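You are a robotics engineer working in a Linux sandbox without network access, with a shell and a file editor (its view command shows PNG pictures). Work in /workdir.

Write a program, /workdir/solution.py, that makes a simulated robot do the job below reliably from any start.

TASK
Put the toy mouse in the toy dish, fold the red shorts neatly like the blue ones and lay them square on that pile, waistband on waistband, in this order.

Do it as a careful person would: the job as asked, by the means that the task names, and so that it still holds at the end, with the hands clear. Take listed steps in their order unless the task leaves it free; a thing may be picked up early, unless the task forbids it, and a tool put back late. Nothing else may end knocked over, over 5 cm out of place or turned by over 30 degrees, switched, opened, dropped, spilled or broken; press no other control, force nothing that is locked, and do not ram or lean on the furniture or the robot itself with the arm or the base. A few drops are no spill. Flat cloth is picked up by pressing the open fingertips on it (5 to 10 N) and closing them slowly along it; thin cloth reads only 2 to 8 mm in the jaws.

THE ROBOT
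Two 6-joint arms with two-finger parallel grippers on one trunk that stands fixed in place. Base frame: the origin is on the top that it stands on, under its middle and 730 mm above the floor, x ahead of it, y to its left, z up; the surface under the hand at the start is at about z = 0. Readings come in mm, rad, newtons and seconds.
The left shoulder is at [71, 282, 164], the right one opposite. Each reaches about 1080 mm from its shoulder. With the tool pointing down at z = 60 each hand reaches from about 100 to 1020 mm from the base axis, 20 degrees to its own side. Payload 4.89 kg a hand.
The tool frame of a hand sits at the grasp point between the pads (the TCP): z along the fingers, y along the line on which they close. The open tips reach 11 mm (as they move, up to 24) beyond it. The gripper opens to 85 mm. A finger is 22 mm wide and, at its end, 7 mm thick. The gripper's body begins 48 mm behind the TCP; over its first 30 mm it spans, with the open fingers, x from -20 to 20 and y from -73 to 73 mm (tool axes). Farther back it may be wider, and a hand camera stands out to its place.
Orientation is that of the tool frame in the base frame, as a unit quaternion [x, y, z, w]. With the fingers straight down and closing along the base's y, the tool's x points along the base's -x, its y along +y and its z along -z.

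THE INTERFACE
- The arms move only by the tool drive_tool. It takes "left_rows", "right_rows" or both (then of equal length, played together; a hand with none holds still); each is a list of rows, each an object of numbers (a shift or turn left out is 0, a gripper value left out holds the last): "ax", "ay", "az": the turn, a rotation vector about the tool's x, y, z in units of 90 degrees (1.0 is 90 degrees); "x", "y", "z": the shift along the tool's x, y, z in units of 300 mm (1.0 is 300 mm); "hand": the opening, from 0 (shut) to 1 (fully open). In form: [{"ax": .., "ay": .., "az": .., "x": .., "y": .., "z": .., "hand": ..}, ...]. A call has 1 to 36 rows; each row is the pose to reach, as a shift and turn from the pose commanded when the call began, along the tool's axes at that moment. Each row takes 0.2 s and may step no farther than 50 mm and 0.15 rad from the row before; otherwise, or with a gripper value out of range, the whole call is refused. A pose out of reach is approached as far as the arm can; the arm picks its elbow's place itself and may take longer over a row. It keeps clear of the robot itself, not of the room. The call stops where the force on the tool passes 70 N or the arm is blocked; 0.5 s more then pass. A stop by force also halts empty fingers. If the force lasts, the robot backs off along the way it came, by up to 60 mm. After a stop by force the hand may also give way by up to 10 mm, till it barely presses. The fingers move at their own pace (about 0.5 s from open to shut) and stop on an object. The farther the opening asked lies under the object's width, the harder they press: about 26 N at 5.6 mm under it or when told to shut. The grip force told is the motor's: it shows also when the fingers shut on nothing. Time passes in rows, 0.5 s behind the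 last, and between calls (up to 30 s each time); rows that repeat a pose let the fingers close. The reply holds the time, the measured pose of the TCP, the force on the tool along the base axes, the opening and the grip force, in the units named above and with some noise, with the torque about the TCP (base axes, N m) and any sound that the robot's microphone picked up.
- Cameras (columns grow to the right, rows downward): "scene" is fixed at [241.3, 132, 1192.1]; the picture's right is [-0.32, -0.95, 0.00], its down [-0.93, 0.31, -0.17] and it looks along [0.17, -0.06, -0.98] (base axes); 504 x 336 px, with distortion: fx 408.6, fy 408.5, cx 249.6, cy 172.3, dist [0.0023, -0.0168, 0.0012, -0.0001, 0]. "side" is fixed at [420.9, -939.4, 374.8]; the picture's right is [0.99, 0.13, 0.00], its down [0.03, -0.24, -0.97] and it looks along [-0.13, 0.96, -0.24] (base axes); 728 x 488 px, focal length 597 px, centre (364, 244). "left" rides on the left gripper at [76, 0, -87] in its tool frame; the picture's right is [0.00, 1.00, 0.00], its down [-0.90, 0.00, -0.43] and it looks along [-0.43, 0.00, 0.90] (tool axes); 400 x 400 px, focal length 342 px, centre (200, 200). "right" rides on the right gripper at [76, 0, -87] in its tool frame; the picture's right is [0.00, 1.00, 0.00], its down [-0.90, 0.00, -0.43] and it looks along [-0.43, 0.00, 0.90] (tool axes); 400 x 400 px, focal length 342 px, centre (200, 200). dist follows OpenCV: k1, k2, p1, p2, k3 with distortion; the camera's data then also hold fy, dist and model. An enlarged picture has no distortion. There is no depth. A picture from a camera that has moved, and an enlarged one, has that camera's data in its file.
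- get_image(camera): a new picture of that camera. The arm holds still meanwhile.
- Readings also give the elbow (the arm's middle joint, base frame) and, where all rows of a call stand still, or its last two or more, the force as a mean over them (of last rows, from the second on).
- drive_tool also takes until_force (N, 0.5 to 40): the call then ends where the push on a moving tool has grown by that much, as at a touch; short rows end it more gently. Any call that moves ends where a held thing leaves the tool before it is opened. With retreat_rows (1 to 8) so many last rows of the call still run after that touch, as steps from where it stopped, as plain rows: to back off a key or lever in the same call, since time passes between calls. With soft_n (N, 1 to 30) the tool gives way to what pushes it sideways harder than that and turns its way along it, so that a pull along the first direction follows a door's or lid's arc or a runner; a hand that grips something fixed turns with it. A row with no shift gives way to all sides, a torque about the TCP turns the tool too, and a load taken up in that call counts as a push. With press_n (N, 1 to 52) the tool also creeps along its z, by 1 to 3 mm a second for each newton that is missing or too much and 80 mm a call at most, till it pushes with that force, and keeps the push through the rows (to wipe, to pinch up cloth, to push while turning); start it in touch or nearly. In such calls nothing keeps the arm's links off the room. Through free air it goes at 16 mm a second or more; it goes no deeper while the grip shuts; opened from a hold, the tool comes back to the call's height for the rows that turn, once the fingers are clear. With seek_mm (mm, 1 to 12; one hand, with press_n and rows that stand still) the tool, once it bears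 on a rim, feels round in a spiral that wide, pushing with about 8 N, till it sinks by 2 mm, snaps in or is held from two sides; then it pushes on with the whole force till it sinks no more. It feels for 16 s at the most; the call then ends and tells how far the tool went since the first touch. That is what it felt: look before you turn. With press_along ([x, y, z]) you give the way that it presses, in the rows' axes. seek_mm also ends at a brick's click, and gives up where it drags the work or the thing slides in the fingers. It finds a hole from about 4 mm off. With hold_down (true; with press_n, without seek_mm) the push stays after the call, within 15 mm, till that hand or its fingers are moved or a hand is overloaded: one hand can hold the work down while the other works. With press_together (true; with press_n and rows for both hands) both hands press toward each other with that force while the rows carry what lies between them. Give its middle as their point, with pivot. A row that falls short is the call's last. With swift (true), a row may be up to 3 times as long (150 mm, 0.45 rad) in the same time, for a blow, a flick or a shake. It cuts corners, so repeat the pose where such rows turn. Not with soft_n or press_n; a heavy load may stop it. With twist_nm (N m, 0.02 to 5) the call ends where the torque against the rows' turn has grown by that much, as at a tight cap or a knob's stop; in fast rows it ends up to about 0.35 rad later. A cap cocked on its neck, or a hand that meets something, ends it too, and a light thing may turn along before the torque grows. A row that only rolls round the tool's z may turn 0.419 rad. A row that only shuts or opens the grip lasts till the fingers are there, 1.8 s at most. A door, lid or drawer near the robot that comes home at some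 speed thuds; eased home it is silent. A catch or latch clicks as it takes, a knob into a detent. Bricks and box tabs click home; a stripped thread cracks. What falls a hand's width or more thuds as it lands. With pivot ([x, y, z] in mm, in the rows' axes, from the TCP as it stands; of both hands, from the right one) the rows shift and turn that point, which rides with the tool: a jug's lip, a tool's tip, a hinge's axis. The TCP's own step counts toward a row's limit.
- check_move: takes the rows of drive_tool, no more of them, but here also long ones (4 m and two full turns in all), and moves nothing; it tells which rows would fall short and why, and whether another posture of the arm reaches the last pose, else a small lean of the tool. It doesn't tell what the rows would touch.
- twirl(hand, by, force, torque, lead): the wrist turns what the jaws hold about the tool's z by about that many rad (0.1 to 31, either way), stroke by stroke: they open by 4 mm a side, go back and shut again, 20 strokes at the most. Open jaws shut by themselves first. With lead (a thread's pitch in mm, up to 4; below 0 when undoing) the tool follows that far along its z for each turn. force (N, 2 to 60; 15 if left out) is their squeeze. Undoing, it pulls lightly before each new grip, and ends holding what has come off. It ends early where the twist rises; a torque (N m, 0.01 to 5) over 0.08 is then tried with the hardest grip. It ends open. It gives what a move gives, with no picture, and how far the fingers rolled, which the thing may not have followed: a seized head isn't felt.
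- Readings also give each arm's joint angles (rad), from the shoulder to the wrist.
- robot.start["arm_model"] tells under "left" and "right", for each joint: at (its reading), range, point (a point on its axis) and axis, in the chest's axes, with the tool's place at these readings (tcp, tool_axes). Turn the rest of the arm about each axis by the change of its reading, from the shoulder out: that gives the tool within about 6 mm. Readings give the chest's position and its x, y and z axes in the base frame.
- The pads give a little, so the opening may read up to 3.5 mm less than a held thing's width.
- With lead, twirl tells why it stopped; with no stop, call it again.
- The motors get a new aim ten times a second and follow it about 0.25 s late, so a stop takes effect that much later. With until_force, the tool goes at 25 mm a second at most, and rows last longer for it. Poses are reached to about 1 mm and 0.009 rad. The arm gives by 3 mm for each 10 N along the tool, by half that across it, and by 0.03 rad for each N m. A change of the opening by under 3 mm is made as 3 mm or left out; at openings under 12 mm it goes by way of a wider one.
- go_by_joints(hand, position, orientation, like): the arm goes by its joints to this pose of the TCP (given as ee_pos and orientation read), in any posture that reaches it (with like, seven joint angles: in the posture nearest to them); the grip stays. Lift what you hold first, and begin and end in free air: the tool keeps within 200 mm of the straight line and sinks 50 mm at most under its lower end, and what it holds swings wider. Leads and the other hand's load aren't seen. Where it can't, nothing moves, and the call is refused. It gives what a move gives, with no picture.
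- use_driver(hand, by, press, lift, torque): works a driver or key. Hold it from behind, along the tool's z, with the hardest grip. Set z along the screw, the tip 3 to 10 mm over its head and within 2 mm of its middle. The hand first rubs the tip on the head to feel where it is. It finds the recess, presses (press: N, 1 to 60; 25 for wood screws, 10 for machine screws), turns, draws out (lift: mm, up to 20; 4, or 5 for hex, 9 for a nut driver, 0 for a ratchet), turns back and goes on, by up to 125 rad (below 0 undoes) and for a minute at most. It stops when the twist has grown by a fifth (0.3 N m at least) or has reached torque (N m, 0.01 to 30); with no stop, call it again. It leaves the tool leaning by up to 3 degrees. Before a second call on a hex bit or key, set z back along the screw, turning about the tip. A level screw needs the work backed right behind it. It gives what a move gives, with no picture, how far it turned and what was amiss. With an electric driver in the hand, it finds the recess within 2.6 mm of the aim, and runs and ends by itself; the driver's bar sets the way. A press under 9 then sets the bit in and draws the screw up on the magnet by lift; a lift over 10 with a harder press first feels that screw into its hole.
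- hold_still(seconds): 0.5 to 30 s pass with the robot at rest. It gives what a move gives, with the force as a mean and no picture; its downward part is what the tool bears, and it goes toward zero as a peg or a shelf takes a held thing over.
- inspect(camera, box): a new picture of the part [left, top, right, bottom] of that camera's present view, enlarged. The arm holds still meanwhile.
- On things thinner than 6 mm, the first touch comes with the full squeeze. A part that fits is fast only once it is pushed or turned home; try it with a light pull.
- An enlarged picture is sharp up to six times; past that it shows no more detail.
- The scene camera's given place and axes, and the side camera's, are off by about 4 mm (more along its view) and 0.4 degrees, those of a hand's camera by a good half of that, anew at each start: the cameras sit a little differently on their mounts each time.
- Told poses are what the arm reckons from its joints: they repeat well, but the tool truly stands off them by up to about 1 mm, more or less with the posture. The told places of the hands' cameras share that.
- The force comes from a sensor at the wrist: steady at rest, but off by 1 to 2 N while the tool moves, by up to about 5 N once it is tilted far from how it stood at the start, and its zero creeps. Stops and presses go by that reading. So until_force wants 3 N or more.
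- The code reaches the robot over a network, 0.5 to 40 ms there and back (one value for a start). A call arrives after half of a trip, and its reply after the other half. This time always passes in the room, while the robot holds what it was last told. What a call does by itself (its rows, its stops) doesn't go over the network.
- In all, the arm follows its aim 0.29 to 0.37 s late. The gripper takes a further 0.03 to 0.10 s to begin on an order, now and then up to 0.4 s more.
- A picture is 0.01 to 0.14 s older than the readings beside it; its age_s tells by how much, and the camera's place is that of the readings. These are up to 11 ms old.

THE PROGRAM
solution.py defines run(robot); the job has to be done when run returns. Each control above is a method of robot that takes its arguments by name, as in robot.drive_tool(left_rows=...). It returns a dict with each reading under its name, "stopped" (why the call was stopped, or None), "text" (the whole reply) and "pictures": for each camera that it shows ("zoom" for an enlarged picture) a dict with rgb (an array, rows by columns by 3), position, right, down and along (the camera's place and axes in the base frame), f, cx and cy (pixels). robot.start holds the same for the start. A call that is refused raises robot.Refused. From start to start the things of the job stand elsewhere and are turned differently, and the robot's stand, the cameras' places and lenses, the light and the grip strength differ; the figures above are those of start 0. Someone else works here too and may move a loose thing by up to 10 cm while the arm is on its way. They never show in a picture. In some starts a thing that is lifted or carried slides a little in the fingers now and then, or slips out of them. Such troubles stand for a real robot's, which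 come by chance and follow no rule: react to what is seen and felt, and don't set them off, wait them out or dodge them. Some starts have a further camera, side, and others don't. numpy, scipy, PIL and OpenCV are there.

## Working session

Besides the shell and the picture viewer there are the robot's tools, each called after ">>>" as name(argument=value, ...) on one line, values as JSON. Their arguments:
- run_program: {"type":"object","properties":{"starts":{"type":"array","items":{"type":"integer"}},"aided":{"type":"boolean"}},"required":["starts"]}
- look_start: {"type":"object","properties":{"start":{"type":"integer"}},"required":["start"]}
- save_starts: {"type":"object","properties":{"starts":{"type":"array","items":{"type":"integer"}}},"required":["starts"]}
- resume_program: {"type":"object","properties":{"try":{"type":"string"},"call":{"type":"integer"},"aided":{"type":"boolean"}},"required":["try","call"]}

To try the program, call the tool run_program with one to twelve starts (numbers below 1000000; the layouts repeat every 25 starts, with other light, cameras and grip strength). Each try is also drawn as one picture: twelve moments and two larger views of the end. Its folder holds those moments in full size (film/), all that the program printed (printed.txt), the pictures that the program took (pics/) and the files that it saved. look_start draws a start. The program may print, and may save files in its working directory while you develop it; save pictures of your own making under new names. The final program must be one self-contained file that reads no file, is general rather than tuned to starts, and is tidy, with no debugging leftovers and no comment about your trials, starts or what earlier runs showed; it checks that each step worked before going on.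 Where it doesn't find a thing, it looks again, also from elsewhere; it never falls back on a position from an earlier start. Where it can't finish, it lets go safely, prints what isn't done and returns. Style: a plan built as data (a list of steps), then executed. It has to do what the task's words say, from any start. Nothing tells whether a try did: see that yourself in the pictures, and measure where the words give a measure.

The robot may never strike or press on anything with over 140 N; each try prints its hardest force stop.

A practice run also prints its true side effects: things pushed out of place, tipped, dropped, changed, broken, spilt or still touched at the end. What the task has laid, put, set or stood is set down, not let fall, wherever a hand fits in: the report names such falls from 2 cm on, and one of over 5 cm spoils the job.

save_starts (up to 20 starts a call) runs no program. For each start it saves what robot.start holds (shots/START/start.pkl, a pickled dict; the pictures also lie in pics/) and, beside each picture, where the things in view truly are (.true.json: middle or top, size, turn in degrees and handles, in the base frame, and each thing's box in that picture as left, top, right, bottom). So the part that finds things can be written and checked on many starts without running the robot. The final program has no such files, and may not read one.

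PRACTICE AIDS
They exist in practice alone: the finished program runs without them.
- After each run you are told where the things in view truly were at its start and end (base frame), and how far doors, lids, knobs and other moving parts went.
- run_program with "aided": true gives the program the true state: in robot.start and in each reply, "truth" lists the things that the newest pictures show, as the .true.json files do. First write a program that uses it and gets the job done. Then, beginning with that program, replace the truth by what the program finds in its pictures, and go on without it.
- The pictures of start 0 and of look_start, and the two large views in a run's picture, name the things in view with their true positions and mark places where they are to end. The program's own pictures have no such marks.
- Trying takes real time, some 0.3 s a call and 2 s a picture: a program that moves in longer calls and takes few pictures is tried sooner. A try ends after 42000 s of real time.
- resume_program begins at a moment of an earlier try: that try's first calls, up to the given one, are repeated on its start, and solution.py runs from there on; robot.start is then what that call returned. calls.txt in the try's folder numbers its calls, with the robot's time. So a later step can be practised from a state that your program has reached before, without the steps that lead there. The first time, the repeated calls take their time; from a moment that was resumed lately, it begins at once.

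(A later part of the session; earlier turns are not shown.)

View /workdir/v/a.png

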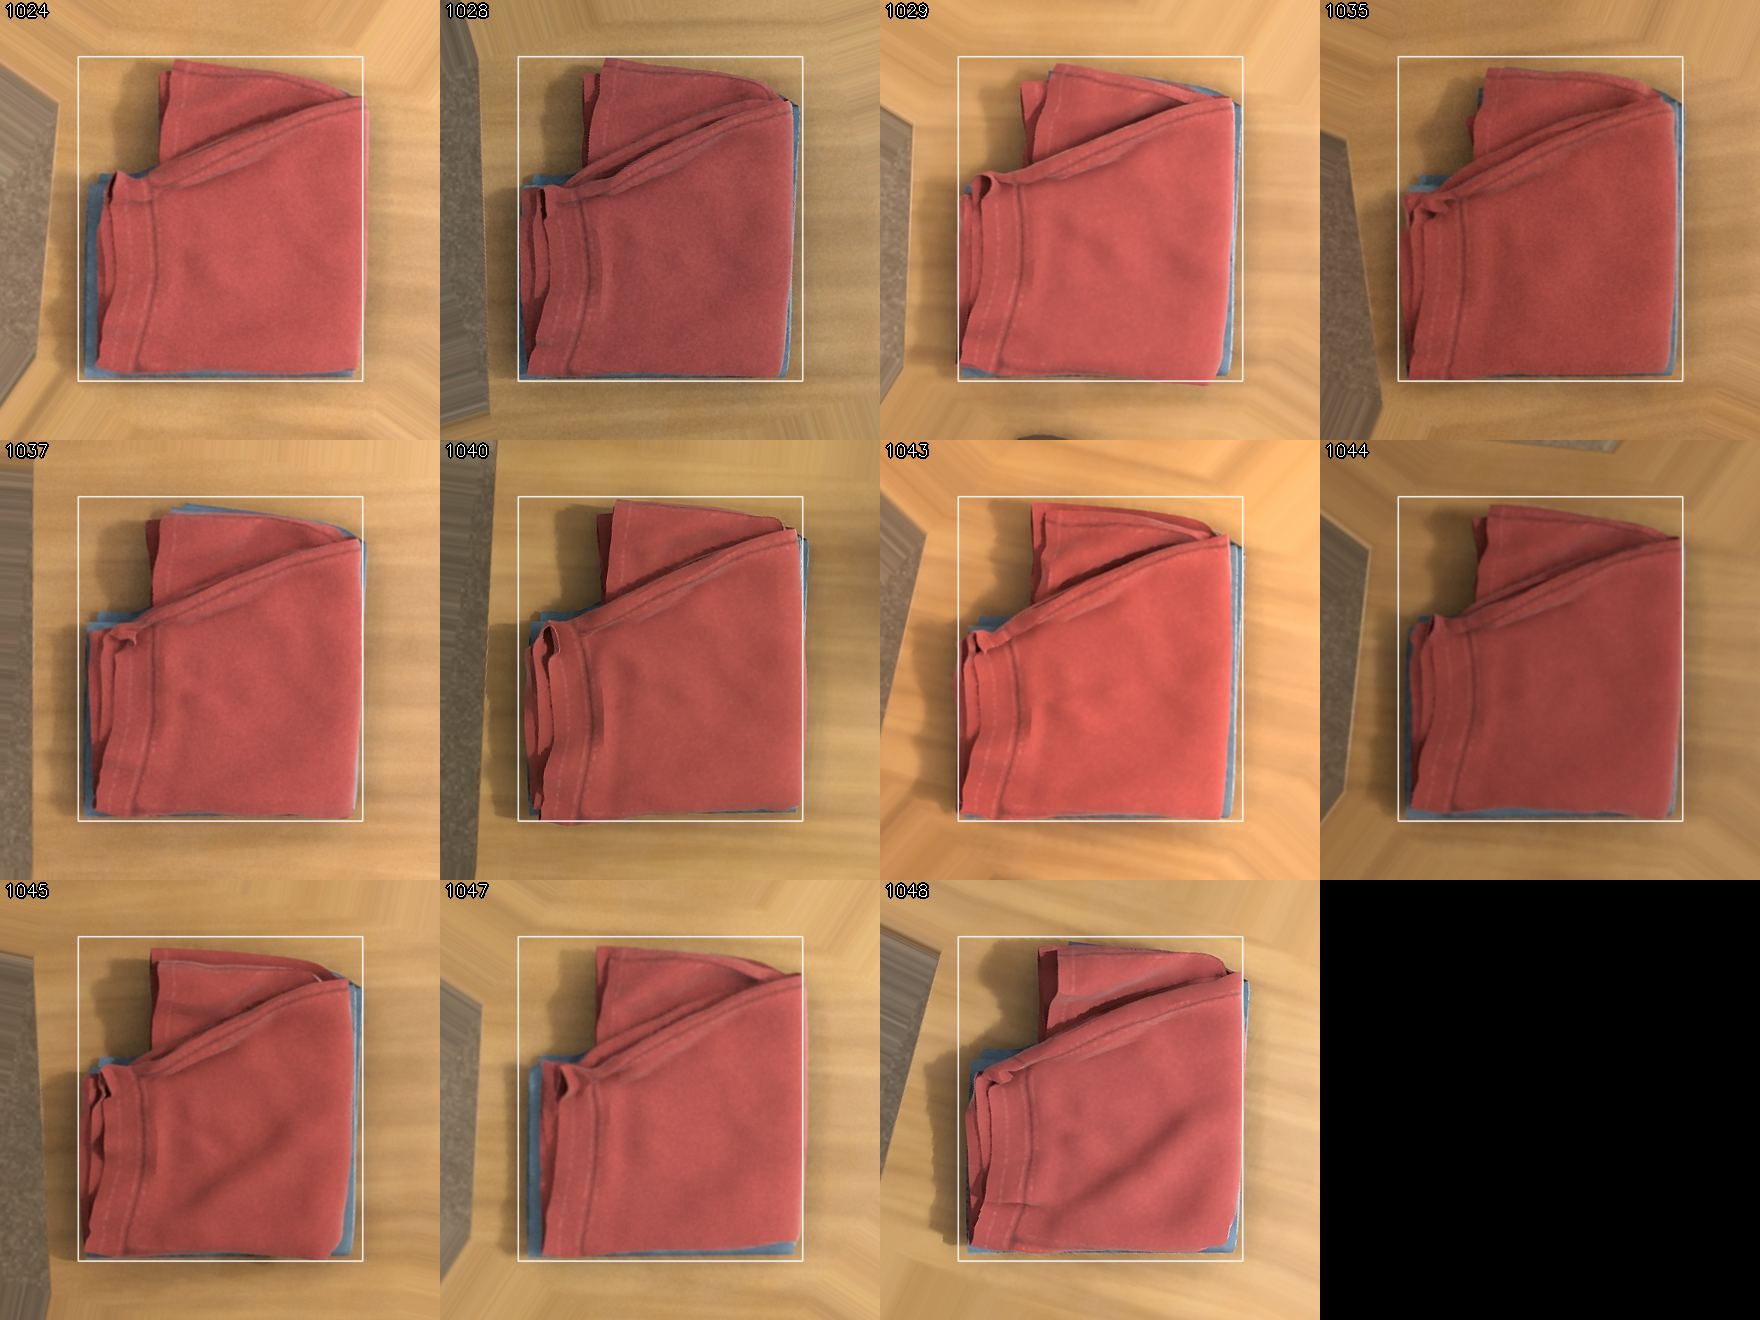

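```bash
cd /workdir && ls && ls bak dev src && wc -l src/* && cat src/e_job.py
```

```text
bak
dev
pics
runs
shots
solution.py
src
start0
v
bak:
src_053
src_055
src_069
src_070b
src_071
src_073

dev:
all.py
b1.py
batch.py
cal.py
cast.py
chk.py
dmap.py
drp.py
dry.py
drym.py
ed.py
fake.py
fin.py
full.sh
geo.py
halv.py
jit.py
jit2.py
judge.py
kin.py
last.py
lay.py
lay2.py
lg.sh
lib.py
lint.py
mont.py
motion.py
neck.py
off.py
one.sh
outl.py
perr.py
pinches.py
plc.py
plc2.py
plc3.py
pshift.py
rect.py
replay.py
res.sh
rh.sh
rs.sh
rsm.py
s21.py
s21b.py
s21c.py
s21d.py
s21e.py
s21f.py
samples.pkl
seq.py
show.py
t59.py
tags.py
tbl.py
tips.py
turn.py
turn1.py
views.py
vw.py
x.sh
xl.py
xl2.py
xl3.py
xl4.py

src:
a_motion.py
b_eyes.py
c_finding.py
d_handling.py
e_job.py
  391 src/a_motion.py
  195 src/b_eyes.py
  239 src/c_finding.py
  250 src/d_handling.py
  735 src/e_job.py
 1810 total


# ---------------------------------------------------------------------------- the job

class Thing(NamedTuple):
    """What to look for: its colour, least area (mm2), height, and the camera's height for a good look."""
    name: str
    colour: Callable
    least: float
    height: float
    look_from: float


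PILE = Thing("pile of blue shorts", TopView.blue, 20000, 28.0, 560.0)
DISH = Thing("toy dish", TopView.yellow, 1200, 27.0, 480.0)
MOUSE = Thing("toy mouse", TopView.purple, 350, 30.0, 480.0)
SHORTS = Thing("red shorts", TopView.red, 12000, 6.0, 700.0)
SEARCH_SPOTS = np.array([(450, 0), (450, 400), (750, 300), (450, -400), (750, -200), (700, 650), (300, 800)], float)

SPREADING = Lay(335.0, 3.5, 0.5, [(-500, 540), (-495, 470), (-415, 415), (-80, 80), (-30, 35), (0, 16)])
SHAKING = SPREADING._replace(taut=500.0, pull=2.5, reach=310.0)
DRAPING = Lay(425.0, 0.0, 0.0, [(310, 356), (280, 281), (60, 78), (0, 15)])
UNCOVERING = [(15, 25, 100), (20, 130, 90), (15, 195, 25)]  # along the waistband, away from it, and height
TURNING = [(-205, 86, 14), (-75, 176, 28), (25, 136, 25), (100, 76, 16)]  # along the pile, height, and slack
TURNING_ALONE = [(-180, 85), (-75, 175), (30, 165), (125, 110), (180, 70), (210, 48)]  # along the pile, and height
TURNING_BACK = [(30, 170, 150), (30, 20, 230), (30, -130, 150), (25, -215, 50), (25, -238, 14)]  # on the pile's axes
SETBACKS = (0.0, 80.0, 130.0, 170.0, 210.0)  # how far short of the pile the shorts may be laid where the arms need that
LEG_GAP = 26.0
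NECK_OPENING = 54.0
NECK_SHIFT = 9.0           # toward the upper leg, so that the lower one reaches out as far
TOP_LAYER_OPENING = 30.0
HEM_SPOT = (64.0, 180.0)   # where the hand that holds the inner hems ends up, on the pile
NECK_SPOT = (36.0, 246.0)  # and the one that holds the waistband's middle
LEGS_SPOT = (165.0, 98.0)  # where the middle of the legs belongs
FOLD_SPOTS = [(240, 30), (145, 25), (50, 25), (60, 243), (140, 243)]  # where the folded shorts are pressed flat
PILE_BOX = np.array([(0, 0), (317, 278)], float)
PANEL = np.array([(30, 30), (240, 30), (160, 195), (30, 195)], float)  # the plain cloth on top of folded shorts


class State(enum.Enum):
    """How the hands last left the shorts; what lies hidden in them is known only from this."""
    HEAPED = "as they were found"
    LOOSE = "in no known shape"
    SPREAD = "laid down with the whole waistband drawn out"
    HALVED = "laid down leg on leg"
    RUFFLED = "leg on leg, but unfolded since"


class Job:
    """What is known of the table, and the steps of the job."""

    def __init__(self, robot):
        self.arms = Arms(robot)
        self.eyes = Eyes(self.arms)
        self.pincher = Pincher(self.arms)
        self.last_seen = {}
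        self.table = np.array([BASE["left"], BASE["right"], (0.0, 0.0)])
        self.clutter = np.empty((0, 2))
        self.perch = 0.0  # how high the mouse lies on the shorts, should it have fallen onto them
        self.pile = self.dish = self.mouse = None
        self.pile_before = None  # where the pile lay as the shorts were laid on it
        self.view = self.outline = self.marks = None
        self.corners = []
        self.state = State.HEAPED
        self.waist_toward = None  # where the waistband trails once the shorts were laid out by their legs

    # ------------------------------------------------------------------------ looking round

    def overview(self):
        return TopView([self.eyes.picture("scene")], Frame((450, 100), 0), 900, 10.0, 3.0)

    def wider_table(self, view, spot):
        """The table with the wood that the view shows, told by its colour round the spot, best on the known part."""
        near = length(view.ground - spot) < 260
        known = near & view.filled(self.table)
        return hull(np.vstack([self.table, table_points(view, known if known.sum() > 0.25 * near.sum() else near)]))

    def hints(self, thing, view):
        """Where the view shows something of the thing's colour, the likeliest place first."""
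        spots = [middle(hull(patch)) for patch in view.patches(thing.colour(view), thing.least / 4)]
        return sorted(spots, key=lambda spot: depth_in(self.table, spot) < 0)[:2]

    def places_to_look(self, thing):
        if thing in self.last_seen:
            yield self.last_seen[thing]
        self.arms.travel({hand: Arms.rest(hand) for hand in HANDS})
        yield from self.hints(thing, self.overview())
        yield from SEARCH_SPOTS

    def seek(self, thing, judge):
        """Look down on the thing until it shows whole; gives what the judge makes of the view and its outline."""
        for spot in self.places_to_look(thing):
            for _ in range(3):
                try:
                    picture = self.eyes.look(spot, thing.look_from)
                except Trouble:
                    break
                view = TopView([picture], Frame(spot, 0), 0.75 * thing.look_from, thing.height)
                table = self.wider_table(view, spot)
                patches = [patch for patch in view.patches(thing.colour(view), thing.least)
                           if depth_in(table, middle(hull(patch))) > -20]
                if not patches:
                    break
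                centre = middle(hull(patches[0]))
                off_centre, spot = length(centre - spot), centre
                if off_centre < 0.2 * thing.look_from:
                    found = judge(picture, view, patches[0])
                    if found is not None:
                        self.last_seen[thing], self.table = centre, table
                        return found
        raise Trouble("the %s was not found" % thing.name)

    def survey(self):
        self.eyes.balance()
        view = self.overview()
        for heap in view.patches(view.red(), SHORTS.least / 4)[:1]:
            near = length(view.ground - middle(heap)) < 260
            self.table = hull(np.vstack([self.table, heap, table_points(view, near)]))
        for thing in (PILE, DISH, MOUSE, SHORTS):
            for spot in self.hints(thing, view)[:1]:
                self.last_seen[thing] = spot
        self.find_dish()
        self.find_pile()

    def find_pile(self):
        self.pile = self.seek(PILE, lambda picture, view, outline: pile_frame(view, outline))

    def check_pile(self):
        centre = self.pile.world(middle(FOLDED))
        view = TopView([self.eyes.look(centre, PILE.look_from)], Frame(centre, 0), 270, PILE.height)
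        self.pile = followed_pile(view, self.pile)
        if has_moved(view, self.pile.world(FOLDED)):
            self.find_pile()

    def find_dish(self):
        self.dish = self.seek(DISH, lambda picture, view, outline: self.dish_in(view, outline))

    @staticmethod
    def dish_in(view, outline):
        """The dish's rim, from all the yellow that lies round a patch of it."""
        parts = [p for p in view.patches(view.yellow(), 150) if length(p - middle(hull(outline))).max() < 150]
        rim = hull(np.vstack(parts + [outline]))
        return rim if np.abs(box_of(rim)[1] - (150, 110)).max() < 25 else None

    def surface(self, spot, margin=0.0):
        """The height of what lies under a spot: the pile, the dish's floor or the table."""
        if depth_at(self.pile.world(FOLDED), spot) > -margin:
            return PILE_HEIGHT
        return 4.0 if depth_in(self.dish, spot) > 0 else 0.0

    # ------------------------------------------------------------------------ the mouse

    def mouse_in(self, picture, spot):
        """The mouse's frame, if the picture shows it near the spot."""
        for _ in range(2):
            view = TopView([picture], Frame(spot, 0), 130, self.surface(spot) + self.perch + 0.55 * MOUSE_HEIGHT, 1.0)
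            body = cv2.morphologyEx(view.purple().astype(np.uint8), cv2.MORPH_OPEN, np.ones((5, 5), np.uint8))
            patches = view.patches(body, MOUSE.least, bridge=8.0)
            if not patches:
                return None
            mouse = mouse_frame(hull(patches[0]))
            spot = mouse.origin
        return mouse

    def find_mouse(self):
        def judge(picture, view, outline):
            spot = middle(outline)
            ring = spot + 45 * heading(np.arange(0.0, 360.0, 10.0))
            self.perch = 0.0
            if view.sample(np.float32(view.red()), ring[None]).mean() > 0.6:
                spot = self.measure_perch(picture, spot)
            return self.mouse_in(picture, spot)

        self.mouse = self.seek(MOUSE, judge)

    def measure_perch(self, picture, spot):
        """Find from a second viewpoint how high the mouse lies on the shorts; gives its place."""
        rays, aside = [], spot + 150 * unit(picture["position"][:2] - middle(self.dish))
        for seen in (picture, self.eyes.look(aside, MOUSE.look_from)):
            mouse = self.mouse_in(seen, spot)
            if mouse is None:
                return spot
            point = np.r_[mouse.origin, self.surface(mouse.origin) + 0.55 * MOUSE_HEIGHT]
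            rays.append((mouse.origin, (seen["position"] - point)[:2] / (seen["position"] - point)[2]))
        (first, first_slope), (second, second_slope) = rays
        parallax = first_slope - second_slope
        self.perch = np.clip(dot(second - first, parallax) / length(parallax) ** 2, 0, 130)
        return first + self.perch * first_slope

    def mouse_plan(self, goal):
        """The hand, and its poses at the mouse and in the goal's frame, with the same, least lean in both."""
        choices = []
        for hand in HANDS:
            picks, places, costs = [], [], []
            for flip, pitch, slant, turn in itertools.product((0, 180), (0, -12, 12, -24, 24, -36, 36, -48, 48),
                                                              (0, -12, 12), range(0, 360, 15)):
                for poses, spot, yaw in ((picks, self.mouse.origin, self.mouse.yaw + 90 + flip),
                                         (places, goal.origin, goal.yaw + 90 + turn)):
                    poses.append(pose(spot, self.surface(spot) + 1, yaw, Frame((0, 0), yaw).world((slant, pitch))))
                costs.append(abs(pitch) + 3 * abs(slant) + 3 * abs(np.sin(np.radians(turn))))
            costs, resting = np.array(costs), np.tile(Arms.rest(OTHER[hand]), (len(costs), 1))
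            for poses in (np.array(picks), np.array(places)):
                for lift in (0, 110):
                    pair = [raised(poses, lift), resting][::1 if hand == "left" else -1]
                    costs += 20 * misses(np.stack(pair, 1)).max(1)
                roll = np.abs(posture(hand, poses)[3])
                costs += 0.02 * roll + 20 * np.maximum(roll - 150, 0)
            best = np.argmin(costs)
            choices.append((costs[best], hand, raised(picks[best], self.perch), places[best]))
        cost, hand, pick, place = min(choices, key=lambda choice: choice[0])
        if cost > 20 * MAX_MISS:
            raise Trouble("no hand reaches both the mouse and its place")
        return hand, pick, place

    def mouse_goal(self):
        """The dish's frame, or one on bare table that both hands reach if the mouse has to change hands."""
        dish = box_of(self.dish)[0]
        with contextlib.suppress(Trouble):
            self.mouse_plan(dish)
            return dish
        self.look_at_shorts()
        spots = np.array(list(itertools.product(range(380, 700, 20), range(-300, 301, 20))), float)
        taken = self.dish, self.outline, self.pile.world(FOLDED)
        room = [depth_in(self.table, spots)] + [-depth_in(outline, spots) for outline in taken]
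        return Frame(spots[np.argmax(np.minimum(np.min(room, 0), 80) - 0.1 * length(spots))], 0.0)

    def hover(self, hand, goal, **options):
        """Bring one hand above a pose, and give that pose with its yaw as the hand now counts it."""
        self.arms.travel({hand: raised(goal, 110), OTHER[hand]: Arms.rest(OTHER[hand])}, **options)
        return raised(self.arms.aim[hand], -110)

    def move_mouse(self):
        arms, goal = self.arms, self.mouse_goal()
        for _ in range(3):
            hand, pick, place = self.mouse_plan(goal)
            pick = self.hover(hand, touching(pick, 21.0), openings={hand: 58.0})
            arms.move({hand: [raised(pick, 48)]})
            before, self.mouse = self.mouse, self.mouse_in(self.eyes.picture(hand), self.mouse.origin)
            if self.mouse is None:
                raise Trouble("the mouse is no longer where it lay")
            if length(self.mouse.origin - before.origin) < 7 and abs(wrap(2 * (self.mouse.yaw - before.yaw))) < 40:
                break
        arms.move({hand: [raised(pick, 25)]})
        arms.move({hand: [pick]}, step=5.0, until_force=8.0)
        arms.grip({hand: 15.0})
        arms.begin_trail()
        arms.move({hand: [raised(arms.aim[hand], 70)]}, step=24.0)
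        if arms.opening(hand) < 17:
            raise Trouble("the jaws missed the mouse")
        ends = np.array([pick[:2], place[:2]]) - BASE[hand]
        straight = length(ends.mean(0)) - length(ends).mean()
        place = self.hover(hand, touching(place, 21.0), step=42.0, bends=(straight, straight / 2, 0.0, 120.0))
        if depth_in(self.dish, goal.origin) > 0:
            place = self.over_dish(hand, place)
        arms.move({hand: [raised(place, 35)]})
        arms.move({hand: [raised(place, -3)]}, step=5.0, until_force=4.0)
        arms.grip({hand: 46.0})
        arms.move({hand: [raised(arms.aim[hand], 90)]}, step=30.0)
        self.last_seen[MOUSE] = place[:2]

    def over_dish(self, hand, place):
        """Make sure with the mouse in hand that the dish is still below, and follow it if it is not."""
        view = TopView([self.eyes.picture(hand)], Frame(place[:2], 0), 260, DISH.height)
        depths = depth_in(self.dish, view.ground[view.yellow()])
        if (depths < -14).sum() * view.grain**2 < 600 and len(depths) * view.grain**2 > 1500:
            return place
        view = TopView([self.eyes.look(place[:2], 560.0, (hand,), 15.0)], Frame(place[:2], 0), 300, DISH.height)
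        rims = [self.dish_in(view, patch) for patch in view.patches(view.yellow(), DISH.least)[:1]]
        if rims and rims[0] is not None:
            place[:2] += middle(rims[0]) - middle(self.dish)
< truncated lines 369-543 >
... self.state is not State.SPREAD or not self.marks or self.marks.gap > 14:
            return False
        hems = self.marks.hems
        return (np.abs(hems[:, 0] + 450).max() < 50 and hems[0, 1] - hems[1, 1] < 150
                and self.draping_miss(self.marks.frame) <= MAX_MISS)

    # ------------------------------------------------------------------------ leg on leg

    def close_legs(self):
        """Draw one leg's inner hem up to the other's, so that one hand can gather both."""
        frame, hems = self.marks.frame, self.marks.hems
        moved = int(hems[1, 0] > hems[0, 0])
        outward = frame.yaw + (90 if moved == 0 else -90)
        point = frame.world(hems[moved] + (22, 0))
        grip = edge_grip(point, self.surface(point, 10), outward, 28.0)
        goal = grip.spot + (hems[1 - moved] - hems[moved]) @ frame.axes + LEG_GAP * heading(outward)
        self.draw(grip, [pose(goal, self.surface(goal, 20) + z, outward) for z in (25, 8)])

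    def legs_lie_close(self):
        return self.lie_spread() and self.marks.hems[0, 1] - self.marks.hems[1, 1] < 42

    def hem_frame(self, shift, repeats=0):
        """The frame for draping; each repeated pinch gathers more waistband, which then falls out past the hand."""
        return Frame(self.pile.world(np.add(HEM_SPOT, shift)), self.pile.yaw + (-4.0, -2.0, -0.5)[repeats])

    def centre_grips(self, hems, neck, gap=20.0):
        """Grips on the centre line of spread shorts: the left hand gathers both inner hems, the right the waistband."""
        up = unit(neck - hems)
        yaw = bearing(up) + 90
        return {"left": self.top_grip(hems + 25 * up, yaw, opening=min(gap + 50, 85.0), reads=(2.6, 24.0)),
                "right": self.top_grip(neck - 12 * up, yaw, opening=NECK_OPENING, reads=(4.8, 7.3), deeper=-10 * up)}

    def draping_plan(self, grips):
        """The path for grips on the centre line, and the setback that it needs."""
        for setback in SETBACKS:
            frame = self.hem_frame((0, -setback))
            if length(frame.world((DRAPING.course[0][0], -DRAPING.taut)) - BASE["right"]) < FULL_REACH:
                break
        return hanging_path(grips, frame, DRAPING, self.surface), setback

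    def draping_miss(self, frame):
        """By how much reach or clearance would be missed in draping shorts that lie spread in this frame."""
        return self.draping_plan(self.centre_grips(frame.world((-450, 0)), frame.origin))[0].miss

    def drape_by(self, grips, inset=(0.0, 0.0)):
        """Lift the shorts by their centre line, so that they hang leg on leg, and draw them across the pile."""
        self.check_pile()
        path, setback = self.draping_plan(grips)
        repeats = self.pincher.take(grips, path, self.glance)
        self.state = State.LOOSE
        if self.arms.opening("right") < 3.9 or not self.pincher.holds("left", grips["left"].reads):
            raise Trouble("a layer was left out of the pinch")
        self.last_seen[SHORTS] = self.pile.world((150, -50))
        frame = self.hem_frame(-np.add(inset, (0, setback)), repeats["right"])
        self.pincher.hang_and_lay(frame, DRAPING, self.surface)
        self.state = State.HALVED

    def drape(self):
        frame, hems = self.marks.frame, self.marks.hems
        ends = frame.world([(hems[:, 0].max(), hems[:, 1].mean()), (0, NECK_SHIFT)])
        self.drape_by(self.centre_grips(*ends, hems[0, 1] - hems[1, 1]))
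        self.pile_before = self.pile

    def centre_line(self):
        """The ends of the centre fold of shorts that lie leg on leg: at the hems, and at the waistband."""
        return [farthest(self.outline, self.pile.yaw + turn) for turn in (135, -135)]

    def may_drape_anew(self):
        """Whether the whole centre fold shows, and pinching on the pile has not begun to shift that."""
        hems, neck = self.centre_line()
        return (self.state in (State.HALVED, State.RUFFLED) and 400 < length(hems - neck) < 500
                and length(self.pile.world(FOLDED) - self.pile_before.world(FOLDED)).mean() < 20)

    def drape_anew(self):
        hems, neck = self.centre_line()
        line, grips = Frame(neck, bearing(hems - neck) - 90), {}
        for hand, along, bite, least in (("left", length(hems - neck) - 25, 40.0, 3.2), ("right", 14.0, 30.0, 3.9)):
            point = farthest(self.outline[np.abs(line.local(self.outline)[:, 1] - along) < 6], line.yaw + 180)
            grips[hand] = edge_grip(point, self.surface(point, 10), line.yaw, bite, (least, 24.0))
        self.drape_by(grips, inset=(4.0, 5.0))
        self.check_pile()

    def shortfall(self):
        """The way from the legs to their place in the pile's axes; None unless they lie smoothly on each other."""
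        found = match(HALVED, self.pile.local(self.outline), [0.0])
        return LEGS_SPOT - found.frame.world((150, 350)) if found.outward < 28 and found.inward < 34 else None

    def lie_in_line(self):
        way = self.shortfall() if self.state is State.HALVED else None
        return way is not None and way[1] > -32 and abs(way[0]) < 20 + 0.2 * max(way[1], 0)

    def draw_legs_up(self):
        """Take both hems by their middle and draw the shorts along until the legs lie in their place."""
        way = self.shortfall()
        local = self.pile.local(self.outline)
        point = self.pile.world(farthest(local[np.abs(local[:, 0] + way[0] - LEGS_SPOT[0]) < 8], 90.0))
        grip = edge_grip(point, self.surface(point, 10), self.pile.yaw - 90, 56.0)
        ends = np.array([grip.closed()[:2], point + (way - (0, 26)) @ self.pile.axes])
        poses = [pose((0.8, 0.2) @ ends, PILE_HEIGHT + 25, grip.yaw), pose(ends[1], PILE_HEIGHT + 12, grip.yaw)]
        self.draw(grip, poses, away=20 * self.pile.axes[1])

    def legs_lie_on_pile(self):
        return self.lie_in_line() and self.shortfall()[1] < 25

    # ------------------------------------------------------------------------ the waist over the legs

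    def band_frame(self):
        """The frame of the doubled waistband's edge, from the centre fold to the side seams."""
        corners = [farthest(self.outline, self.pile.yaw + turn) for turn in (-135, -55)]
        return Frame(corners[0], bearing(corners[1] - corners[0]))

    def waist_grips(self):
        """Grips on the ends of the doubled waistband: the left hand at the centre fold, the right at the side seams."""
        band, grips = self.band_frame(), {}
        for hand, side, level, bite, reads in (("left", 1, 20.0, 30.0, HOLDING),
                                               ("right", -1, 33.0, 50.0, (4.2, 24.0))):
            sides = self.outline[np.abs(band.local(self.outline)[:, 1] - level) < 6]
            point = farthest(sides, band.yaw + 90 + 90 * side)
            grips[hand] = edge_grip(point, self.surface(point, 10), band.yaw + 90 - 80 * side, bite, reads)
        return grips

    def turning(self, holding):
        """Ways from the hands' poses that take the waistband over the legs; the hands turn outward as it does."""
        span, ways = length(holding["left"][:2] - holding["right"][:2]), {}
        for hand, side, across in (("left", 1, NECK_SPOT[0]), ("right", -1, NECK_SPOT[0] + span)):
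            across = self.pile.local(holding[hand][:2])[0], across
            ways[hand] = [pose(self.pile.world((np.interp(w, (-250, 100), across) + side * slack / 2, w)), z,
                               holding[hand][3] + side * np.interp(w, (-250, 100), (0, 140)))
                          for w, z, slack in TURNING]
        return ways

    def last_stroke(self, here):
        """Ways in which the left hand draws the waistband on to its place while the right one withdraws."""
        left, right = here["left"], here["right"]
        return {"left": [pose(self.pile.world(np.add(NECK_SPOT, (0, w))), z, left[3]) for w, z in ((-45, 68), (0, 48))],
                "right": [pose(right[:2] - 60 * self.pile.axes[1], right[2] + 60, right[3])] * 2}

    def turn_waist(self):
        grips = self.waist_grips()
        ways = self.turning({hand: grip.closed() for hand, grip in grips.items()})
        stroke = self.last_stroke({hand: ways[hand][-1] for hand in HANDS})
        path = carry_path(grips, {hand: ways[hand] + stroke[hand] for hand in HANDS})
        if path.miss < MAX_MISS - 4:
            self.turn_by_the_ends(grips, path)
        else:
            self.turn_by_the_middle()
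        self.last_seen[SHORTS] = self.pile.world(middle(FOLDED))
        self.press_fold()

    def turn_by_the_ends(self, grips, path):
        self.pincher.take(grips, path, self.glance)
        path = self.arms.clear_path(self.turning(self.arms.aim))
        for first, last in ((0, 2), (2, 4)):
            self.pincher.carry(path, first, last, HANDS, step=35.0)
        self.pincher.release(["right"], (25.0, -30.0) @ self.pile.axes)
        self.arms.move(self.last_stroke(self.arms.aim), step=30.0)
        self.pincher.release(["left"])

    def turn_by_the_middle(self):
        """With one hand, where the other does not reach; only a wide, level pinch takes all the layers there."""
        pile, band = self.pile, self.band_frame()
        point = farthest(self.outline[np.abs(band.local(self.outline)[:, 0] - 92) < 4], band.yaw - 90)
        grip = edge_grip(point, self.surface(point, 10), band.yaw + 90, 70.0, (5.0, 24.0))
        grip = grip._replace(slant=3.0, drift=0.3)
        begin, end = (pile.local(grip.closed()[:2])[0], grip.yaw), (100.0, grip.yaw + wrap(pile.yaw - band.yaw))
        way = []
        for along, z in TURNING_ALONE:
            across, yaw = (np.interp(along, (-250, 100), pair) for pair in zip(begin, end))
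            way.append(pose(pile.world((across, along)), z, yaw))
        self.draw(grip, way, away=20 * pile.axes[1], opening=40.0, stroke=60 * pile.axes[1])

    def press_fold(self):
        """Press the cross fold and the waistband flat, lightly and with open fingertips."""
        arms = self.arms
        spots = [pose(self.pile.world(spot), PILE_HEIGHT - 7, self.pile.yaw) for spot in FOLD_SPOTS]
        hand, path = best_hand(Grip(spots[0][:2], PILE_HEIGHT, self.pile.yaw), spots)
        arms.travel(dict(zip(HANDS, path.keys[0])), {hand: 60.0})
        for down in self.pincher.counted(path.keys[3:])[:, HANDS.index(hand)]:
            clear = raised(arms.aim[hand], max(down[2] + 62 - arms.aim[hand][2], 0))
            arms.move({hand: [clear, raised(down, 62), raised(down, 37)]})
            arms.move({hand: [down]}, step=8.0, until_force=8.0)
        arms.move({hand: [raised(arms.aim[hand], 70)]})

    def lie_folded(self):
        local = self.pile.local(self.outline)
        beyond = (np.array([local.min(0), local.max(0)]) - PILE_BOX) * [[-1], [1]]
        return (beyond.max() < 20 and beyond.min() > -25 and match(FOLDED, local, [0.0]).inward < 30
                and creased_share(self.view, self.pile.world(PANEL)) < 0.07)

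    def waist_lies_turned(self):
        neck, fold = self.pile.local(self.centre_line())
        return self.state is State.HALVED and neck[1] > 225 and fold[1] > -70

    def turn_waist_back(self):
        """Take the waistband by the end of its centre fold, and lay it back beside the pile."""
        neck = self.pile.local(self.centre_line()[0])
        local = self.pile.local(self.outline)
        point = self.pile.world(farthest(local[np.abs(local[:, 0] - neck[0] - 24) < 6], 90.0))
        grip = edge_grip(point, PILE_HEIGHT, self.pile.yaw - 90, 30.0)
        self.draw(grip, [pose(self.pile.world((across, along)), z, grip.yaw) for across, along, z in TURNING_BACK])
        self.state = State.RUFFLED


# ---------------------------------------------------------------------------- the plan

class Step(NamedTuple):
    words: str
    act: Callable
    worked: Callable  # whether the latest look shows its result
    tries: int


class Remedy(NamedTuple):
    """A short way back to the steps, for when none of their results shows."""
    words: str
    act: Callable
    suits: Callable  # whether the latest look calls for it
    tries: int


class Task(NamedTuple):
    words: str
    look: Callable
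    steps: list
    remedies: list


CARRY_MOUSE = Step("carry the mouse to the dish", Job.move_mouse, Job.mouse_is_in_dish, 6)
FOLDING = [
    Step("bring both waist corners into view", Job.shake_out, Job.waist_shows, 12),
    Step("spread the shorts by their waistband", Job.spread, Job.lie_spread, 9),
    Step("draw the legs together", Job.close_legs, Job.legs_lie_close, 8),
    Step("lay the shorts leg on leg in line with the pile", Job.drape, Job.lie_in_line, 6),
    Step("draw the legs up onto the pile", Job.draw_legs_up, Job.legs_lie_on_pile, 6),
    Step("turn the waist over onto the legs", Job.turn_waist, Job.lie_folded, 5),
]
FOLDING_REMEDIES = [
    Remedy("uncover the second waist corner", Job.uncover, Job.one_corner_shows, 2),
    Remedy("turn the waist back", Job.turn_waist_back, Job.waist_lies_turned, 3),
    Remedy("lay the shorts leg on leg again", Job.drape_anew, Job.may_drape_anew, 3),
]
PLAN = [
    Task("put the toy mouse in the toy dish", Job.look_at_mouse, [CARRY_MOUSE], []),
    Task("fold the red shorts onto the pile", Job.look_at_shorts, FOLDING, FOLDING_REMEDIES),
    Task("check that the mouse has stayed in the dish", Job.look_at_mouse, [CARRY_MOUSE], []),
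]
MISHAPS = (Trouble, ValueError, IndexError, ZeroDivisionError, cv2.error)  # odd outlines may leave nothing to measure


def next_step(job, task, tried):
    """Look, and give the step after the last one whose result shows; None if that is the task's last."""
    task.look(job)
    following = None
    for step in reversed(task.steps):
        if step.worked(job):
            return following
        following = step
    remedies = (remedy for remedy in task.remedies if tried.count(remedy) < remedy.tries and remedy.suits(job))
    return next(remedies, following)


def carry_out(job, task):
    """Take the step that the table calls for, until the task is done or that step or the last one is spent."""
    tried = []
    while step := next_step(job, task, tried):
        for needed in (step, task.steps[-1]):
            if tried.count(needed) == needed.tries:
                raise Trouble("it did not work to " + needed.words)
        tried.append(step)
        try:
            step.act(job)
        except MISHAPS as mishap:
            print("Could not %s: %s." % (step.words, mishap))
            job.pincher.put_back()


def run(robot):
    job, left = Job(robot), list(PLAN)
    try:
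        job.survey()
        while left:
            carry_out(job, left[0])
            left.pop(0)
    except MISHAPS as mishap:
        print("Stopped: %s." % mishap)
    for task in left:
        print("Not done: %s." % task.words)
    try:
        job.arms.travel({hand: Arms.rest(hand) for hand in HANDS})
    except Trouble as trouble:
        print("The hands are not back at rest: %s." % trouble)
```

```bash
cd /workdir && cat src/d_handling.py
```

```text
# ---------------------------------------------------------------------------- handling cloth

HOLDING = (1.3, 24.0)  # what shut jaws read with something in them


class Grip(NamedTuple):
    """Where a hand pinches cloth. At an edge it slants and drifts inward, so that a finger gets under it."""
    spot: np.ndarray
    height: float
    yaw: float
    opening: float = 42.0
    slant: float = 0.0
    drift: float = 0.0
    reads: tuple = HOLDING      # what the jaws read on a sound hold
    deeper: tuple = (0.0, 0.0)  # the step into the cloth after a pinch that caught too little

    def closed(self):
        """The hand's pose once its jaws have shut."""
        return pose(self.spot + self.drift * self.opening * heading(self.yaw), self.height, self.yaw)


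def edge_grip(point, height, inward, bite, reads=HOLDING):
    return Grip(point + heading(inward) * (bite - 14) / 2, height, inward,
                opening=bite + 14, slant=12.0, drift=0.4, reads=reads, deeper=8 * heading(inward))


def touching(p, opening):
    """The pose in which the fingertips, so far open, stand round p's place and just touch its height."""
    x, y, z = tool_axes(p)[0].T
    return raised(p, 11 * abs(x[2]) + (opening / 2 + 7) * abs(y[2])) + np.r_[z * tip_shortfall(opening), 0, 0, 0]


def carry_path(grips, ways):
    """The best path down to the grips (keys 0, 1), up (key 2) and through the ways; the jaws may face either way."""
    count, paths = 3 + max(len(way) for way in ways.values()), []
    for flips in itertools.product((0.0, 180.0), repeat=len(grips)):
        keys, slants = {hand: np.tile(Arms.rest(hand), (count, 1)) for hand in HANDS}, {}
        for (hand, grip), flip in zip(grips.items(), flips):
            down = pose(grip.spot, grip.height, grip.yaw)
            keys[hand] = np.array([raised(down, 110), down, raised(down, 25), *ways[hand]]) + [0, 0, 0, flip, 0, 0]
            slants[1, hand] = -grip.slant if flip else grip.slant
        paths.append(Path(np.stack([keys[hand] for hand in HANDS], 1), slants))
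    return min(paths, key=lambda path: path.cost)


def best_hand(grip, way):
    """The hand that is better placed for a grip and the way on from it, and its path."""
    return min(((hand, carry_path({hand: grip}, {hand: way})) for hand in HANDS), key=lambda choice: choice[1].cost)


class Pincher:
    """Pinches cloth up, carries it and lets it go."""

    PRESS = 7.0
    LIFT = ((5, 2.5), (10, 5), (15, 9), (20, 25))  # how the fingertips rise as the jaws shut their last millimetres

    def __init__(self, arms):
        self.arms = arms

    def holds(self, hand, reads=HOLDING):
        return reads[0] < self.arms.opening(hand) < reads[1]

    def take(self, grips, path, glance):
        """Go to the grips and pinch them, anew where the jaws read amiss; gives how often each hand had to.

        glance(hand) comes before the first touch."""
        if path.miss > MAX_MISS:
            raise Trouble("the arms cannot make that move with the shorts")
        self.arms.travel(dict(zip(HANDS, path.keys[0])), {hand: grip.opening for hand, grip in grips.items()})
        posed = dict(zip(HANDS, self.counted(path.keys[1:2])[0]))
        self.approach(grips, posed)
        for hand in grips:
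            glance(hand)
        self.pinch(grips, posed)
        repeats = {hand: self.pinch_anew(hand, grip, posed[hand]) for hand, grip in grips.items()}
        self.check(grips)
        return repeats

    def pinch_anew(self, hand, grip, posed):
        """Until the hold is sound: deeper where it was too thin, a little to one side where it was too thick."""
        arms = self.arms
        for repeats, side in enumerate((5.0, -5.0)):
            if self.holds(hand, grip.reads):
                return repeats
            shift = side * heading(grip.yaw)
            if arms.opening(hand) <= grip.reads[0]:
                posed, shift = posed + np.r_[grip.deeper, 0, 0, 0, 0], (0.0, 0.0)
                grip = grip._replace(opening=min(grip.opening + 2 * dot(grip.deeper, heading(grip.yaw)), 80.0))
            arms.move({hand: [raised(arms.aim[hand], -17)]})
            arms.grip({hand: grip.opening})
            arms.move({hand: [raised(arms.aim[hand], 30)]})
            again = {hand: grip}, {hand: posed + np.r_[shift, 0, 0, 0, 0]}
            self.approach(*again)
            self.pinch(*again)
        return 2

    def counted(self, poses):
        """The poses with their yaws shifted by whole turns to begin where the hands are."""
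        poses = np.array(poses)
        poses[:, :, 3] += 360 * np.round(([self.arms.aim[hand][3] for hand in HANDS] - poses[0, :, 3]) / 360)
        return poses

    def approach(self, grips, posed):
        near = {hand: raised(touching(posed[hand], grip.opening), 4) for hand, grip in grips.items()}
        path = self.arms.clear_path({hand: [loosened(raised(near[hand], 40)), near[hand]] for hand in grips})
        openings = {hand: grip.opening for hand, grip in grips.items()}
        self.arms.follow(path.poses[:path.marks[1] + 1], openings, step=36.0)
        self.arms.follow(path.poses[path.marks[1]:], step=8.0, until_force=14.0)

    def pinch(self, grips, posed):
        """Press the open fingertips on the cloth, close them along it and lift."""
        arms, wide = self.arms, {hand: grip.opening for hand, grip in grips.items()}

        def drifted(hand, shut):
            return np.r_[heading(grips[hand].yaw) * grips[hand].drift * shut, 0, 0, 0, 0]

        def closed_to(hand, opening):
            rise = touching(posed[hand], opening) - touching(posed[hand], wide[hand])
            return rise + drifted(hand, wide[hand] - opening)

        for _ in range(9):
            arms.play({hand: [arms.aim[hand]] * 2 for hand in grips}, wide, press_n=self.PRESS)
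            if all(arms.force(hand)[2] > 4.5 for hand in grips):
                break
        else:
            raise Trouble("the fingertips met nothing to pinch")
        count = int(np.ceil((max(wide.values()) - 17) / 7))
        closing = {hand: np.linspace(wide[hand], 17, count + 1)[1:] for hand in grips}
        arms.play({hand: [arms.aim[hand] + closed_to(hand, opening) for opening in closing[hand]] for hand in grips},
                  closing, press_n=self.PRESS)
        arms.begin_trail()
        arms.play({hand: [raised(arms.aim[hand] + drifted(hand, shut), z) for shut, z in self.LIFT] for hand in grips},
                  dict.fromkeys(grips, 0.0))

    def check(self, hands):
        for hand in hands:
            if not self.holds(hand):
                raise Trouble("the %s hand has no hold of the shorts" % hand)

    def carry(self, path, first, last, held, step=42.0):
        """Follow the path from one of its keys to another."""
        self.arms.follow(self.counted(path.poses[path.marks[first]:path.marks[last] + 1]), step=step)
        self.check(held)

    def tauten(self, lay):
        """Draw the hands apart, step by step, until the cloth between them pulls; gives their distance."""
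        arms = self.arms
        line = arms.aim["left"][:2] - arms.aim["right"][:2]
        span, apart = length(line), np.r_[unit(line) / 2, 0, 0, 0, 0]

        def pull():
            return dot(arms.force("right") - arms.force("left"), apart[:3])

        def widen(by, **options):
            arms.move({"left": [loosened(arms.aim["left"] + by * apart)],
                       "right": [loosened(arms.aim["right"] - by * apart)]}, **options)
            return length(arms.aim["left"][:2] - arms.aim["right"][:2])

        slack = pull()
        if span < lay.taut - 45:
            span = widen(lay.taut - 35 - span, until_force=2 * lay.pull)
        while pull() - slack < lay.pull and span < lay.taut + 60:
            span = widen(5.0 if pull() - slack > lay.pull / 2 else 11.0)
            self.check(HANDS)
        return span

    def hang_and_lay(self, frame, lay, surface):
        """With both hands holding: lift the cloth, draw it taut, lay it down and let go; gives their distance."""
        span = length(self.arms.aim["left"][:2] - self.arms.aim["right"][:2]) + 4
        self.arms.move(lifting(self.arms.aim, frame, lay))
        self.check(HANDS)
        if lay.pull:
            span = self.tauten(lay)
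        self.arms.move(laying(self.arms.aim, frame, lay, span, surface))
        self.check(HANDS)
        self.release(HANDS)
        return span

    def release(self, hands, away=(0.0, 0.0), opening=32.0, stroke=None):
        """Open the jaws, stroke the pinched pleat flat if asked to, and draw them up out of the cloth."""
        arms = self.arms
        arms.grip(dict.fromkeys(hands, opening))
        if stroke is not None:
            arms.move({hand: [loosened(arms.aim[hand] + np.r_[stroke, 2, 0, 0, 0])] for hand in hands}, step=20.0)
        shift = np.r_[away, 70, 0, 0, 0]
        arms.move({hand: [arms.aim[hand] + 0.2 * shift, loosened(arms.aim[hand] + shift)] for hand in hands}, step=30.0)

    def put_back(self):
        """Take what the hands still hold back the way it came, and let it go."""
        arms, back = self.arms, np.array(self.arms.trail[::-1])
        if len(back) and any(self.holds(hand) and arms.squeezes(hand) for hand in HANDS):
            above = back.copy()
            above[..., 2] = np.maximum(back[..., 2], back[-1, :, 2] + 40)
            with contextlib.suppress(Trouble):
                arms.follow(above, step=35.0)
            with contextlib.suppress(Trouble):
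                arms.follow(np.vstack([above[arms.nearest(above):], back[-1:]]), step=8.0, until_force=6.0)
        for _ in range(2):
            with contextlib.suppress(Trouble):
                return self.release(HANDS, opening=46.0)


class Lay(NamedTuple):
    """How cloth that hangs between the hands is drawn down onto the table along a frame's 'across'."""
    taut: float    # their distance once the cloth is taut, about
    pull: float    # the force that tells so, or 0 where it was taut as it lay
    share: float   # how much of that distance lies to the left of the frame's origin
    course: list   # across, and height
    reach: float = 0.0  # how far the cloth comes to lie to each side, where that is more than spread shorts do


def lifting(holding, frame, lay):
    """Ways from the hands' poses that lift cloth until it hangs, turned part of the way to the frame."""
    left, right = holding["left"][:2], holding["right"][:2]
    centre, yaw, span = (left + right) / 2, bearing(left - right), length(left - right)
    shift, turn = frame.world((lay.course[0][0], 0.0)) - centre, wrap(frame.yaw + 90 - yaw)
    ways = {hand: [] for hand in HANDS}
    for up, on in ((0.2, 0.0), (0.85, 0.1), (1.0, 0.25)):
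        for hand, side in zip(HANDS, (0.5, -0.5)):
            spot = centre + on * shift + side * max(span - 10, 180) * heading(yaw + on * turn)
            askew = wrap(2 * (yaw + 90 - holding[hand][3])) / 2
            ways[hand].append(pose(spot, up * lay.course[0][1], holding[hand][3] + askew + on * turn))
    return ways


def laying(hanging, frame, lay, span, surface):
    """Ways from the hands' poses with the cloth hanging between them, through the lay's course."""
    line = hanging["left"][:2] - hanging["right"][:2]
    turn, ways = wrap(frame.yaw + 90 - bearing(line)), {}
    for hand, share in zip(HANDS, (lay.share, lay.share - 1)):
        spots = frame.world([(across, share * span) for across, _ in lay.course])
        ways[hand] = [pose(spot, max(z, surface(spot, 30.0) + (z + 3 * lay.course[-1][1]) / 4), hanging[hand][3] + turn)
                      for spot, (_, z) in zip(spots, lay.course)]
    centre, goal = (hanging["left"] + hanging["right"]) / 2, (ways["left"][0] + ways["right"][0]) / 2
    # A long way bends round the arms' bases and rises over the dish.
    detour = np.clip(length((goal - centre)[:2]) - 400, 0, 300) * np.array([0.6, 0.0, 0.25])
    for s in (0.75, 0.5, 0.25, 0.0):
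        at = (centre + s * (goal - centre))[:3] + np.sin(np.pi * s) * detour
        for hand, side in zip(HANDS, (0.5, -0.5)):
            spot = at[:2] + side * span * heading(bearing(line) + s * turn)
            ways[hand].insert(0, pose(spot, at[2], hanging[hand][3] + s * turn))
    return ways


def hanging_path(grips, frame, lay, surface):
    up = lifting({hand: grip.closed() for hand, grip in grips.items()}, frame, lay)
    down = laying({hand: up[hand][-1] for hand in HANDS}, frame, lay, lay.taut, surface)
    return carry_path(grips, {hand: up[hand] + down[hand] for hand in HANDS})
```

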